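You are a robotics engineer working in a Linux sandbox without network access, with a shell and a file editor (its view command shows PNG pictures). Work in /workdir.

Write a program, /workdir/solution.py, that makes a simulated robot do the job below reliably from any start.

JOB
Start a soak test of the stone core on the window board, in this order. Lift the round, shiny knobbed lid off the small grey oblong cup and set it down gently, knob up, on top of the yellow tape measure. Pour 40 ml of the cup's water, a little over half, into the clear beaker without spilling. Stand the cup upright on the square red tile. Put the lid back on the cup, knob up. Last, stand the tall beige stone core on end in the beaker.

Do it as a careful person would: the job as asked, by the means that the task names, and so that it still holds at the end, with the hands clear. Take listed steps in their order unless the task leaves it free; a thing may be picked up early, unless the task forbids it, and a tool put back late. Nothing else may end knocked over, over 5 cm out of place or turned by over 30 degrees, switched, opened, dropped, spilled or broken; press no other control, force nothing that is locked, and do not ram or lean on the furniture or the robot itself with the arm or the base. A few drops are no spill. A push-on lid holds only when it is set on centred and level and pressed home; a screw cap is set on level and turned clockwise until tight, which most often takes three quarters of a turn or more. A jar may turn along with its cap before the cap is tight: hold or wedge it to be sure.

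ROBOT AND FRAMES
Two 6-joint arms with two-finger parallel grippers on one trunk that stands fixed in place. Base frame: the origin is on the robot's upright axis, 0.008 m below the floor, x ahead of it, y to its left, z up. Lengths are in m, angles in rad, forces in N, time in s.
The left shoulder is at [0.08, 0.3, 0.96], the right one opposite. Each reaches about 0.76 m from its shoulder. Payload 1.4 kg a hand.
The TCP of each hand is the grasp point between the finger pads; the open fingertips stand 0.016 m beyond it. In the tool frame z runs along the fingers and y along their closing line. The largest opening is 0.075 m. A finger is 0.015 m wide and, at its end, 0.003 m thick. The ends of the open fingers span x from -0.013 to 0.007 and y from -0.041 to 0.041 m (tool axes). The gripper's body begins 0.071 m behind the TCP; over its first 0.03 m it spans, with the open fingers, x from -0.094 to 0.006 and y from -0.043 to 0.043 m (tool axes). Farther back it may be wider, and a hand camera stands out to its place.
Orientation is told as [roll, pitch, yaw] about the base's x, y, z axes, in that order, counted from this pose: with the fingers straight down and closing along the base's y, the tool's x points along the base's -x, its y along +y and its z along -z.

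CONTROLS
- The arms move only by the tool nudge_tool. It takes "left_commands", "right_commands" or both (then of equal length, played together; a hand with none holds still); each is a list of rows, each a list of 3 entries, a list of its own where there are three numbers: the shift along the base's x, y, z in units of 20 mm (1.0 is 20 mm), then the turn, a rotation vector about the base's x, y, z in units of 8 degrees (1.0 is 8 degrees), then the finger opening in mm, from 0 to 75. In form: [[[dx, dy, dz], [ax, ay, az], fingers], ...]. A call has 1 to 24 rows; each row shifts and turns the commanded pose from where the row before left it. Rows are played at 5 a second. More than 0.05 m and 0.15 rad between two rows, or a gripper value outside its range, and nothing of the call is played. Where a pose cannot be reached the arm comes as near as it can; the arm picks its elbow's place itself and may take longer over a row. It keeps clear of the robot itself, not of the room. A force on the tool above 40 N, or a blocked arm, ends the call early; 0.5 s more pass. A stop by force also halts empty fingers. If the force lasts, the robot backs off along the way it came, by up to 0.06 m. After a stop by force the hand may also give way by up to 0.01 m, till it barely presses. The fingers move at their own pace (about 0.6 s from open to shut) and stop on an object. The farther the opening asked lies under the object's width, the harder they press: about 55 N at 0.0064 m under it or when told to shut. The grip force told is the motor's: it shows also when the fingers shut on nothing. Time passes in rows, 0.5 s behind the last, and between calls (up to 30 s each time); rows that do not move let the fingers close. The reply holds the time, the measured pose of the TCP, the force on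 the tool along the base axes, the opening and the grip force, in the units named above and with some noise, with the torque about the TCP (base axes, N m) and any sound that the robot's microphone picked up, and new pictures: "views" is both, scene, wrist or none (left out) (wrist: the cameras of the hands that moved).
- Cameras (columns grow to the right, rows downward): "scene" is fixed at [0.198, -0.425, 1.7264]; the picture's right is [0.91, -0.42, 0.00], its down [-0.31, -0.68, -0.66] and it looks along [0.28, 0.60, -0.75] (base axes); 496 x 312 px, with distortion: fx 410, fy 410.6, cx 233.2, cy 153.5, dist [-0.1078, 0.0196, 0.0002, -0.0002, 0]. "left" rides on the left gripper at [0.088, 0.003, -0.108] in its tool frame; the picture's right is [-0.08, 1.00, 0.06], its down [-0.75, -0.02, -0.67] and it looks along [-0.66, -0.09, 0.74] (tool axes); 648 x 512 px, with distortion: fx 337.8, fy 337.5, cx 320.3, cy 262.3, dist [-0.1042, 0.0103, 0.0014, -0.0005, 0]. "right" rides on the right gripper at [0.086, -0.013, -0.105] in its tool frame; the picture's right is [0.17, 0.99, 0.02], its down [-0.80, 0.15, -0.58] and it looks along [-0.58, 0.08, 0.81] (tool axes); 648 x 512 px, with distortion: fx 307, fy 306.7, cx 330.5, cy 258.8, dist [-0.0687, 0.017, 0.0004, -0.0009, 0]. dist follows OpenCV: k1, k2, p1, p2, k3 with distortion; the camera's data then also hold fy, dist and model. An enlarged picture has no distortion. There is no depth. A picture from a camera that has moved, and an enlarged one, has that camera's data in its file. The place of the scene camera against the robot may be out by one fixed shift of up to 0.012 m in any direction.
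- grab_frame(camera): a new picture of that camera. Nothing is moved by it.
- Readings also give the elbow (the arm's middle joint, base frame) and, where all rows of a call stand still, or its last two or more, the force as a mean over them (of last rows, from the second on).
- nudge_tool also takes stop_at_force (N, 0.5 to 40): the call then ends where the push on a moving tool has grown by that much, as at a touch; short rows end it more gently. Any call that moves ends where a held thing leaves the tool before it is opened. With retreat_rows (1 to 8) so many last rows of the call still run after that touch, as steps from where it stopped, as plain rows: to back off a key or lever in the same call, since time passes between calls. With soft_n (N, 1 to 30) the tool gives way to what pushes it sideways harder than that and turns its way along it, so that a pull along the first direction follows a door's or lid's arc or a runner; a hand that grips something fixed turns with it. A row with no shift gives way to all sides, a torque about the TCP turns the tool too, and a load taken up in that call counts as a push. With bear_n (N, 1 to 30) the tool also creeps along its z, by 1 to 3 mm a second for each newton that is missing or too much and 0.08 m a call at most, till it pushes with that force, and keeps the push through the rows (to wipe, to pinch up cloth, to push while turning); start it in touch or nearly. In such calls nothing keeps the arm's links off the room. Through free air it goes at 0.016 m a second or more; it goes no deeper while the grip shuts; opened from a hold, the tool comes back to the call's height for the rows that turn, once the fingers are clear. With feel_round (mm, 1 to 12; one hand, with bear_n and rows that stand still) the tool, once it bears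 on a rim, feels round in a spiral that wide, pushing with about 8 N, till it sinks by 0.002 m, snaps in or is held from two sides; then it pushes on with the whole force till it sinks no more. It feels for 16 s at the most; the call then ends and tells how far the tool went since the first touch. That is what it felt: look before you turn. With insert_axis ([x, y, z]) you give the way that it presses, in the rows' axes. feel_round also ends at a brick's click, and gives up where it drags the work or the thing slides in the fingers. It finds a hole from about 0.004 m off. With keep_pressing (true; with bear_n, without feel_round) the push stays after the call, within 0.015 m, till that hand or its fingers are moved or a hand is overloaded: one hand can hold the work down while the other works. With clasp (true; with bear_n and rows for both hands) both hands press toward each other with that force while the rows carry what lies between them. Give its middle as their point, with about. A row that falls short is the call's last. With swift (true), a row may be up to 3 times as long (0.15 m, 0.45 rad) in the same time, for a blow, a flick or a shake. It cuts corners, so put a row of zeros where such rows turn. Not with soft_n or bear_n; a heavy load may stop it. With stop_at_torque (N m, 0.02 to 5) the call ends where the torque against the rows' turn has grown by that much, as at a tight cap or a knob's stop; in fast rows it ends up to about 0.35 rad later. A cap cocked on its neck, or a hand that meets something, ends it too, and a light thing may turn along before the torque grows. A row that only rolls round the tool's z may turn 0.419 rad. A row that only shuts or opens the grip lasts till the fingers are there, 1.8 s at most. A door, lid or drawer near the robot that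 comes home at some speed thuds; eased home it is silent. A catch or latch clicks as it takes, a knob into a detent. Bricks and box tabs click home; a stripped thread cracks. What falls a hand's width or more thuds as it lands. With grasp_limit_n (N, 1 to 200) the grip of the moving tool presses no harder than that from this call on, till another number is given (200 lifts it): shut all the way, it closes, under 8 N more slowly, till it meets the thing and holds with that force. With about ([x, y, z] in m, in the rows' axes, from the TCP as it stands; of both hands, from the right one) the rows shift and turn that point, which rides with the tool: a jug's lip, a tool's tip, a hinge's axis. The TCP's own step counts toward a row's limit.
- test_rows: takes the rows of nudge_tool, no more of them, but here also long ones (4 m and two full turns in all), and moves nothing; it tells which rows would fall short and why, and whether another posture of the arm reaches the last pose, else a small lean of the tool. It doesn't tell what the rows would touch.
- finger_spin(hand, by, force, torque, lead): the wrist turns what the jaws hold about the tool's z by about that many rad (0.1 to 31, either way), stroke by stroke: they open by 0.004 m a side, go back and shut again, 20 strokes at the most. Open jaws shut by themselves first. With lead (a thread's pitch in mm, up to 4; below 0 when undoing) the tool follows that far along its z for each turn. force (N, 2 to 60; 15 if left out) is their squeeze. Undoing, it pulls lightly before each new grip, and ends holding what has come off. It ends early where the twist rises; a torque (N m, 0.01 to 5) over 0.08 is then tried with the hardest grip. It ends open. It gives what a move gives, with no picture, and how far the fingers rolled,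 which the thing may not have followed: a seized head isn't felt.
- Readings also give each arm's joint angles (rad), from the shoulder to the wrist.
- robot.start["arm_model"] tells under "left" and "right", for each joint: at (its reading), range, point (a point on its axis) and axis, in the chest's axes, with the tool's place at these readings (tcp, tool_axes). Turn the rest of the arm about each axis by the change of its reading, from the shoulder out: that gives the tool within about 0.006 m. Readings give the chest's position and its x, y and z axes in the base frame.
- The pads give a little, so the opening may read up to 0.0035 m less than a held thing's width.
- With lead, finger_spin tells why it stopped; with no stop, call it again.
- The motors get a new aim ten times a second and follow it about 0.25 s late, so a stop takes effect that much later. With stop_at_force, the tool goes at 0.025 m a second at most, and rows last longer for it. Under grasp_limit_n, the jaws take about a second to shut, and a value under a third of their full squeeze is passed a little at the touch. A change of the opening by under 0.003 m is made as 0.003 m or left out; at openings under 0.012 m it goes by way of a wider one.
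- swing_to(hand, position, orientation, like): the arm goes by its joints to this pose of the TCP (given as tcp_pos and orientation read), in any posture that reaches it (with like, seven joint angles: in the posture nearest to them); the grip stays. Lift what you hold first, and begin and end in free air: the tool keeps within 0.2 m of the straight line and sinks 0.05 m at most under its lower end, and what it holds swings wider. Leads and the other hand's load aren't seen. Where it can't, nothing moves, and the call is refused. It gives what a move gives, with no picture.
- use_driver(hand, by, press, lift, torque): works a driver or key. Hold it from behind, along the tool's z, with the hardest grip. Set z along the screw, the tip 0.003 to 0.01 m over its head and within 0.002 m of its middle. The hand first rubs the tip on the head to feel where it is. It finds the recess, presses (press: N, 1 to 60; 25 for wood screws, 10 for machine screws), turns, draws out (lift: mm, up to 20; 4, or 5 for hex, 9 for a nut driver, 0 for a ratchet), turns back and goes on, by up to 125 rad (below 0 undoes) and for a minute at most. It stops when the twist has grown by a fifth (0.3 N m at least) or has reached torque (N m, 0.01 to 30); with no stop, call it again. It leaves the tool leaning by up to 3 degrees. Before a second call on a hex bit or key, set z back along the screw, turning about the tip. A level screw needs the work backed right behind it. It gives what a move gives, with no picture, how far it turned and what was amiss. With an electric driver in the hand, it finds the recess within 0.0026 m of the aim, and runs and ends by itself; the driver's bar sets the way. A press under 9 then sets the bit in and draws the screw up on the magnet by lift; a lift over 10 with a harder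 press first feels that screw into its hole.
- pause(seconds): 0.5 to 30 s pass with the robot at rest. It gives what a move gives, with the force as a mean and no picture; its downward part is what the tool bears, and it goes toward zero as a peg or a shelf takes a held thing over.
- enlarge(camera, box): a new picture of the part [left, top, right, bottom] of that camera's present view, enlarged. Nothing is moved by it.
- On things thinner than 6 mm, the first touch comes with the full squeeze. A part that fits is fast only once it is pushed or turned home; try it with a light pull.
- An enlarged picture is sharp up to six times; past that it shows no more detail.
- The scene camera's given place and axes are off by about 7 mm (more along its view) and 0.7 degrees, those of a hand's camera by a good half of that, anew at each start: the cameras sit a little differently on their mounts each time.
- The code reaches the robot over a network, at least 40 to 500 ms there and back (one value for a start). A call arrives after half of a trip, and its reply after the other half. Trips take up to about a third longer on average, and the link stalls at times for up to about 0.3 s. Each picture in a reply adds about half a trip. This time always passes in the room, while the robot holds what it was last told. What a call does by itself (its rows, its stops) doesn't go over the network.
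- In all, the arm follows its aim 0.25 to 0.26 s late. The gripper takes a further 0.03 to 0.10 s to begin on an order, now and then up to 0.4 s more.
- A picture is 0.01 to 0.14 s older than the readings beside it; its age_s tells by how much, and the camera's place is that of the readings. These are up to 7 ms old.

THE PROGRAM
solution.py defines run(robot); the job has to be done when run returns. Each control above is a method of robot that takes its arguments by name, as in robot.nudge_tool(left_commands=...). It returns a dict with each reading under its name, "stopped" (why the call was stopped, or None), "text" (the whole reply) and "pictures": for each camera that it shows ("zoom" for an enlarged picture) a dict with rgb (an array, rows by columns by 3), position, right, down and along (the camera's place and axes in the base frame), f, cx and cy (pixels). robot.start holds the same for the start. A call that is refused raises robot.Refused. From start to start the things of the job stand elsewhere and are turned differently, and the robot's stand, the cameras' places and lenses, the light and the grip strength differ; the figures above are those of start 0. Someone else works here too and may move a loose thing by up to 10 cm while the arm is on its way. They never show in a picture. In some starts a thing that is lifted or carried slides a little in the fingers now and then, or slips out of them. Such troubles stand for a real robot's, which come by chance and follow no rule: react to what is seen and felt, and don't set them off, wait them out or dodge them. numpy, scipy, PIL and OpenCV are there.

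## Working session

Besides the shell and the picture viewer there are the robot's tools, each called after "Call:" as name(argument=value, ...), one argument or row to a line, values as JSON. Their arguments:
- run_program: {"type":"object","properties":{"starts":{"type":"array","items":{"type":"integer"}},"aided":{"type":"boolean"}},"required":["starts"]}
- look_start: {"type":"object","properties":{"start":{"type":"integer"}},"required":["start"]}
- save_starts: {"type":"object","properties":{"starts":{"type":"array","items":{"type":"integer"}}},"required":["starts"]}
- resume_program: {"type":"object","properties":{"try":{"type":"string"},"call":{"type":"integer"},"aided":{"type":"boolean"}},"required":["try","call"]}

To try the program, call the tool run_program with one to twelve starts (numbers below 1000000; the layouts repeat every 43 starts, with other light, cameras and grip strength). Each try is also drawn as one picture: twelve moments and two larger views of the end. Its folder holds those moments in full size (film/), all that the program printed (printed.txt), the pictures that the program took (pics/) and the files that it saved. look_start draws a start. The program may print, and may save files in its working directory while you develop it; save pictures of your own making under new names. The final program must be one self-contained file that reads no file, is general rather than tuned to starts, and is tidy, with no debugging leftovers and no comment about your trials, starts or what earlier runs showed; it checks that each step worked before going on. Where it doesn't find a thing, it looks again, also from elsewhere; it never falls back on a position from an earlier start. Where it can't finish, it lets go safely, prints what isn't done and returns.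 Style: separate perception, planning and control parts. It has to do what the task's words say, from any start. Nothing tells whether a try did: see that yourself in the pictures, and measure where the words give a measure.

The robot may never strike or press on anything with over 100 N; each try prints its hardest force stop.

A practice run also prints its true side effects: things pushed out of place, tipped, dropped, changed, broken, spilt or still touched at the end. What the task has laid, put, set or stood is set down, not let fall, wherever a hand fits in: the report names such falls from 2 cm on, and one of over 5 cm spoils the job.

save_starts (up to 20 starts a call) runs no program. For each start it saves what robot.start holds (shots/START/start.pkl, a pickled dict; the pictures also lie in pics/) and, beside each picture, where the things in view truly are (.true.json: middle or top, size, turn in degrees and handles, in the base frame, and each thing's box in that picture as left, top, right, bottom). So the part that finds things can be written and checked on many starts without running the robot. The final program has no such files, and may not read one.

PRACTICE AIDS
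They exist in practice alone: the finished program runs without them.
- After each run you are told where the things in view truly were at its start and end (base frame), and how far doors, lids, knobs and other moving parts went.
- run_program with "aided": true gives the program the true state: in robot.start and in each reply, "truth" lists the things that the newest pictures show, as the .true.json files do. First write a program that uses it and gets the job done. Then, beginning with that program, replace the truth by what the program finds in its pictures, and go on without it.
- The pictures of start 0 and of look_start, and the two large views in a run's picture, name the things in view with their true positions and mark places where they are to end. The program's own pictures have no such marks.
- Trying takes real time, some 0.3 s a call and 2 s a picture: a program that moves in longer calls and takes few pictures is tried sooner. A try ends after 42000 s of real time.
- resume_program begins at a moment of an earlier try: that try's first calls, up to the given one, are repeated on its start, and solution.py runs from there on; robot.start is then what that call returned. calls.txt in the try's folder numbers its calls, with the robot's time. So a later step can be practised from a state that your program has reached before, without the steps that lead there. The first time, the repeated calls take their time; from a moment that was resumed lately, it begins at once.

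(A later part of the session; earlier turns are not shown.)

View /workdir/tmp/a.png

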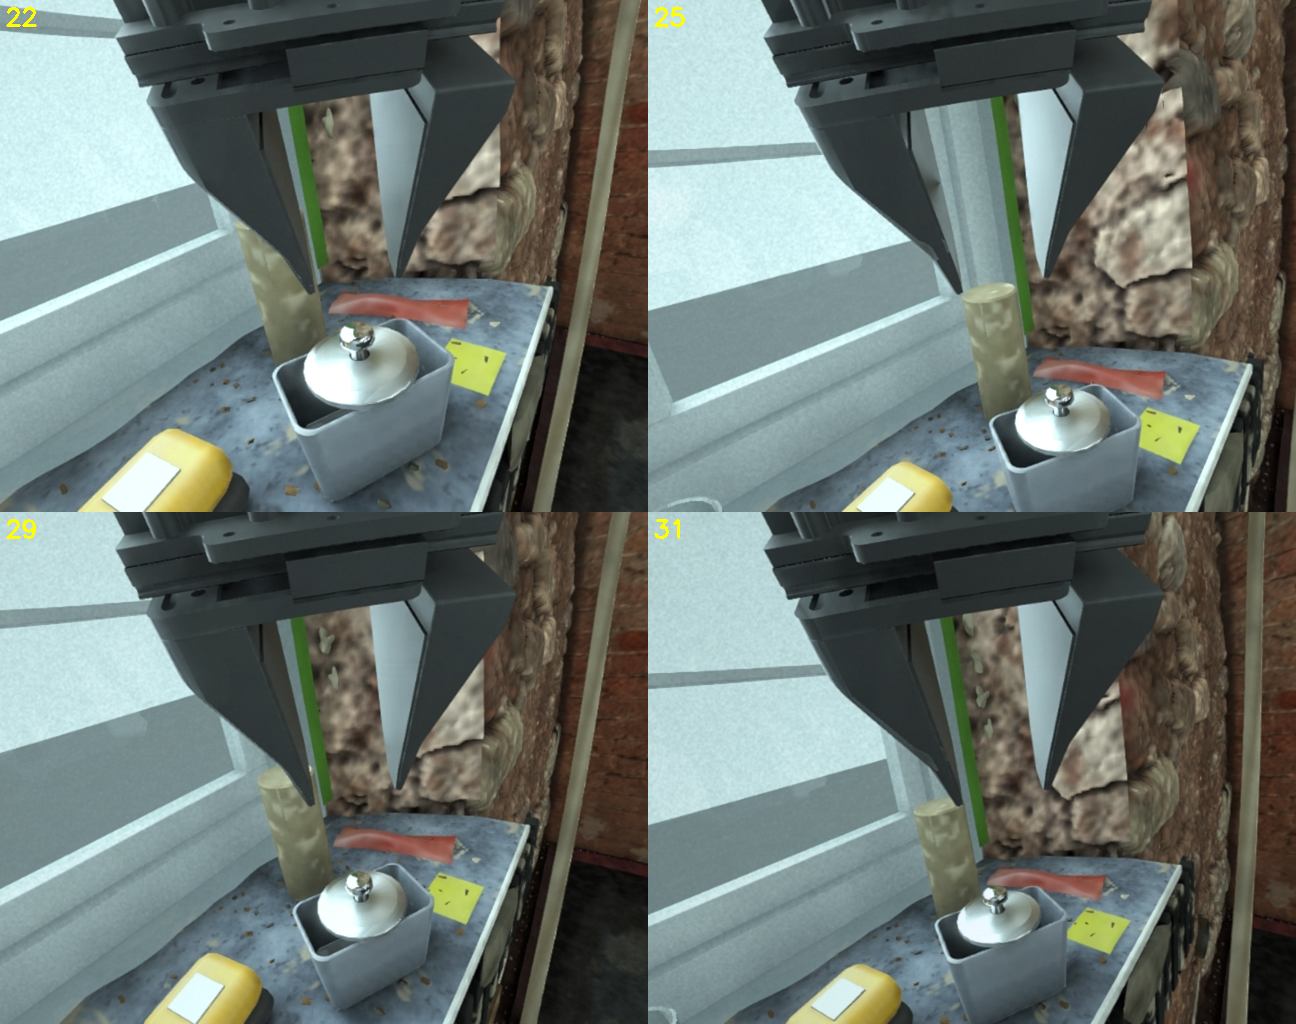

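```bash
cd /workdir && sed -n 12,45p runs/026_start182/trace.txt | grep -v "mv l" | cut -c1-220; echo ======; grep -n -B22 -A22 "TROUBLE in put" runs/026_start178/trace.txt | grep -v "vs truth" | cut -c1-200; echo ======; grep -B6 -A3 "TEXT" runs/026_start172/trace.txt | cut -c1-420
```

```text
[22 44s]    look +lid 100/75 [-0.2  0.3  0.3] +cup 79/91 [ 0.1 -0.6 -0.3] +core 50/88 [-0.6  1.1  0.6]
[22 44s]      vs truth lid [-4  0  3] cup [-3 -1  2] core [-4 -1  3]
[24 46s]    look +lid 100/69 [-0.4  0.2  0.3] +cup 58/97 [ 0.8 -0.3 -0.9] +core 78/93 [-1.7  0.7  0.3] .beak 22/78 [-0.7  0.2  0.3]
[24 46s]      vs truth lid [-4  0  3] cup [-2 -2  2] core [-5 -1  3]
[26 50s]    look +lid 100/72 [-0.1 -0.2  0.3] +cup 78/87 [-0.6  0.6 -0.3] +core 69/92 [ 1.  -0.7 -0.1] +beak 100/84 [0.1 0.2 0.2]
[26 50s]      vs truth lid [-4  0  3] cup [-3 -1  2] core [-5 -1  2] beak [-2 -1  2]
[28 53s]    look +lid 100/72 [0.1 0.1 0.5] +cup 78/88 [ 0.4 -0.6 -0.4] .core 32/28 [ 0.7 -0.3  0. ] +beak 75/76 [-0.1 -0.1  0.3] +tile 51/98 [ 0.5  0.9 -0.2]
[28 53s]      vs truth lid [-4  0  3] cup [-3 -1  2] beak [-2 -1  2] tile [-2  1  1]
[30 56s]    look +beak 80/78 [ 0.6 -0.   0.1] +tile 100/90 [-0.2 -0.4  0.2]
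[30 56s]      vs truth beak [-2 -1  2] tile [-2  0  2]
[32 58s]    look +beak 96/86 [ 0.5 -0.4 -0.1] +tile 73/96 [-0.9 -0.8  0.7]
[32 58s]      vs truth beak [-2 -1  2] tile [-3  0  2]
[32 58s] >> left back_off cpu 20
[34 63s]    mv r 1 at [ 200 -450 1060] err [-1.7 -0.8  1.3] [-0.3 -0.1 -0.1] open 30.5
[35 64s]    mv r 3 at [ 200 -450 1060] err [-1.6 -0.2  1.2] [-0.3 -0.1 -0.5] open 30.5
[51 86s] == move left lid to tape measure pitch 30 cost 3.0
[51 86s] >> left take lid cpu 31
======
61-[52 91s]      align True [-0.5 -0.7 -0.3] [ 0.  -0.1  0. ]
62-[52 91s]      align True [11.8 11.8  6. ] [ 0.7 -3.   4. ]
63-[52 91s]      align True [11.1 10.4  7.5] [ 1.1 -4.6  3.8]
64-[52 91s]      align True [13.7  6.2  3. ] [ 1.2 -5.4  4. ]
65-[52 91s]      align True [ 0.9 -0.6  0.4] [ 0.1 -0.1  0.2]
66-[52 91s]      align True [ 0.  -0.  -0.8] [ 0.2 -0.2  0.1]
67-[52 91s] >> right take cup cpu 19
68-[53 94s]    mv r 9 at [574 -99 957] err [-1.4 -0.4  1.1] [ 0.1  0.1 -0.2] open 74.5
69-[54 94s]    look +lid 100/68 [-0.5 -1.1  0.1] +cup 100/81 [1.1 0.1 0.1] +tape 47/89 [ 0.7 -1.8 -0.1] +core 82/96 [-0.2  2.3  0.1] +beak 59/53 [2.  3.6 0.2] +tile 53/73 [-1.   2.1  0. ]
71-[55 97s]    mv r 8 at [620 -69 913] err [-0.7  0.4  2.8] [ 0.1 -0.1  0.3] open 74.5
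72-[56 97s]      align False [0. 0. 0.] [0. 0. 0.]
73-[56 97s]    look ?lid 54/47 [ 7.2 -2.3 -0. ] +cup 100/91 [-0.8  0.6  0.6] +tape 77/71 [0.9 2.5 0.2] +core 81/96 [-0.8 -0.1  0.5]
75-[57 99s]    mv r 1 at [619 -68 912] err [0.2 0.9 0. ] [-0.1  0.  -0.1] open 74.5
76-[58 100s]    mv r 1 at [619 -68 912] err [-0.1  1.5  0.3] [-0.1 -0.1 -0.2] open 58.5
77-[59 101s]    mv r 1 at [619 -68 912] err [0.8 0.6 1.3] [-0.  -0.2  0.1] open 58.5
78-[60 102s]    mv r 5 at [619 -68 937] err [ 1.   0.2 -3.7] [-0. -0. -0.] open 58.5
79-[61 102s]      align False [0. 0. 0.] [0. 0. 0.]
80-[61 102s]    look H:cup 100/89 [-0.3  0.3 -0.5][-0.2 -1.   0.4] +tape 75/54 [ 0.1 -1.  -0. ] +core 94/95 [-0.6 -0.4  0.3] .beak 29/69 [-0.1 -3.4  0.5] .tile 35/32 [-0.8  6.4  0.2]
82-[61 102s] >> right put cpu 20
83:[61 102s] !! TROUBLE in put the hand has no room to set the cup down
84-[61 102s] >> right back_off cpu 20
85-[62 106s]    mv r 10 at [ 619  -68 1022] err [0.2 0.  4.9] [ 0.2 -0.7 -0.1] open 58.5
86-[63 109s]    mv r 13 at [ 426    4 1000] err [ 0.7  2.7 -0.9] [-0.1 -0.1 -0.2] open 58.5
87-[64 109s]    look H:cup 100/86 [ 1.1  1.  -0.4][-0.8  0.5  0. ] +tape 44/87 [-1.9 -0.6  0. ] .beak 21/82 [1.8 0.8 0.1]
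89-[64 109s] >> right put cpu 20
90-[65 112s]    mv r 10 at [578 -88 937] err [ 1.  -0.   4.1] [ 0.2 -0.5 -0.1] open 58.1
91-[66 114s]    mv r 4 at [578 -88 919] err [ 1.  -0.5  3.8] [ 0.1 -0.3 -0.2] open 58.1
92-[67 114s]      align False [0. 0. 0.] [0. 0. 0.]
93-[67 114s]    look H:cup 100/87 [-3.1  0.1  0.6][-0.2 -3.6  0.5] +lid 73/55 [ 0.8  1.6 -0.3] .tape 29/72 [ 0.2  4.4 -0.4] +core 71/94 [ 0.5  1.  -0.4] +beak 52/74 [1.1 3.5 0.3] .tile 23/80 [-1.1  0.
95-[68 116s]    mv r 6 at [579 -88 906] err [1.6 0.9 4.9] [ 0.2 -0.9 -0.1] open 58.1
96-[68 116s] >> right let_go cpu 21
97-[69 117s]    mv r 1 at [579 -88 906] err [1.2 0.5 4.3] [-0.1 -0.5 -0.2] open 58.1
98-[70 118s]    mv r 1 at [579 -88 906] err [1.8 0.  4.2] [ 0.  -0.5 -0.3] open 74.1
99-[71 121s]    mv r 8 at [ 532 -108  955] err [ 0.3 -1.  -4.5] [-0.3  0.3 -0.2] open 74.1
100-[71 121s] >> right inspect cup cpu 21
101-[72 123s]    mv r 4 at [ 494 -123  973] err [-0.3  0.9 -2.1] [-0.1  0.3 -0.2] open 74.1
102-[73 123s]    look +lid 97/77 [ 0.1 -0.3  0. ] +cup 100/97 [ 1.7  0.7 -0.2] +tape 46/86 [ 0.8  0.8 -0.2] +core 61/93 [1.  0.5 0. ] +beak 79/63 [ 1.9  2.2 -0.2] +tile 46/94 [-0.4  3.4 -0.1]
104-[73 123s] == move right cup to spot pitch 50 cost 7.6
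105-[73 123s] >> right take cup cpu 22
======
[50 80s]      align True [ 2.2 16.2 10.7] [ 2.7 -5.3  1.3]
[50 80s]      align True [7.2 9.3 5.7] [ 1.8 -6.5  1.3]
[50 80s]      align True [-1.4  0.5 -1. ] [-0.  -0.4 -0. ]
[50 80s]      align True [-0.6  0.5 -1. ] [ 0.2 -0.2 -0. ]
[50 80s]      align True [-0.2 -0.1 -1.1] [ 0.2 -0.2  0. ]
[50 80s] >> right take cup cpu 19
[51 84s] !! TEXT ['time_s: 83.8']
[51 84s] !! TROUBLE in take the right arm stopped: a pose was out of reach
[51 84s] >> right back_off cpu 19
[52 85s]    mv r 3 at [ 443  -78 1001] err [ 1.3 -1.6 -1.3] [-0.2 -0.1 -0.2] open 74.9
```

```bash
cd /workdir && cat tmp/f3.py tmp/f8.py; ls tmp/ups* | tr '\n' ' '; ls tmp/sv_* | wc -l
```

```text
"""cache the first survey of each recorded run, by replaying it with its own code"""
import sys,types,glob,re,os; sys.path.insert(0,'/workdir/dev')
from util import *
cv2.setNumThreads(1)
class Stop(BaseException): pass
for d in sorted(glob.glob('runs/*/rec.pkl'))[int(sys.argv[1])::2]:
    n,s=map(int,re.findall(r'(\d+)_start(\d+)',d)[0])
    if n<14 or n in(15,18,19) or os.path.exists(f'tmp/sv_{n}_{s}.pkl'): continue
    src=open(f'runs/{n:03d}_start{s}/solution.py').read(); sol=types.ModuleType('sol'); sys.modules['sol']=sol
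    exec(src.split('import pickle as _pk')[0],sol.__dict__)
    def disc(self,views):
        for v in views: v.__dict__.pop('tones',None)
        pickle.dump((views,self.board),open(f'tmp/sv_{n}_{s}.pkl','wb')); raise Stop
    sol.Scene.discover=disc
    try: sol.Job(Replay(n,s)).run()
    except Stop: pass
    except Exception as e: print(n,s,repr(e))
import sys,glob,re,pickle,os; sys.path.insert(0,'dev')
import util, sol
from sol import *
cv2.setNumThreads(1)
for f in sorted(glob.glob(sys.argv[2] if len(sys.argv)>2 else 'tmp/sv_*.pkl'))[int(sys.argv[1])::2]:
    s=int(re.findall(r'(\d+)\.pkl',f)[0]); views,B=pickle.load(open(f,'rb')); T=util.true_things(s%43); B.frame=B._corner(views)
    S=Scene(B); S.discover(views); out=[]
    for t in S.things:
        P=T[t.name.split()[0].upper()][1]; fit=S._fitter(t,views).refine(t.pose)
        out.append('BAD' if t.missing or norm(t.foot-P[:3,3])>.025 else '%d %d'%(100*(fit.support-t.least),100*fit.shown))
    print(f[7:-4],*out,'%d'%(100*(S._fitter(replace(S.lid,shape=KNOB),views).refine(S.lid.pose).support-.45)) if not setattr(S.lid,'missing',True) else '',flush=True)
tmp/ups12_13.pkl tmp/ups12_23.pkl tmp/ups14_17.pkl tmp/ups14_2.pkl tmp/ups14_26.pkl tmp/ups14_3.pkl tmp/ups14_8.pkl tmp/ups16_11.pkl tmp/ups16_12.pkl tmp/ups16_27.pkl tmp/ups16_29.pkl tmp/ups16_32.pkl tmp/ups16_5.pkl tmp/ups16_6.pkl tmp/ups16_9.pkl tmp/ups17_0.pkl tmp/ups17_1.pkl tmp/ups17_10.pkl tmp/ups17_14.pkl tmp/ups17_4.pkl tmp/ups17_6.pkl tmp/ups20_15.pkl tmp/ups20_16.pkl tmp/ups20_18.pkl tmp/ups20_20.pkl tmp/ups20_22.pkl tmp/ups20_24.pkl tmp/ups20_57.pkl tmp/ups21_21.pkl tmp/ups21_25.pkl tmp/ups21_28.pkl tmp/ups21_30.pkl tmp/ups21_31.pkl tmp/ups21_56.pkl tmp/ups21_62.pkl tmp/ups21_66.pkl tmp/ups23_112.pkl tmp/ups23_88.pkl tmp/ups23_89.pkl tmp/ups23_91.pkl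 tmp/ups23_93.pkl tmp/ups23_94.pkl tmp/ups23_95.pkl tmp/ups23_97.pkl 58
```

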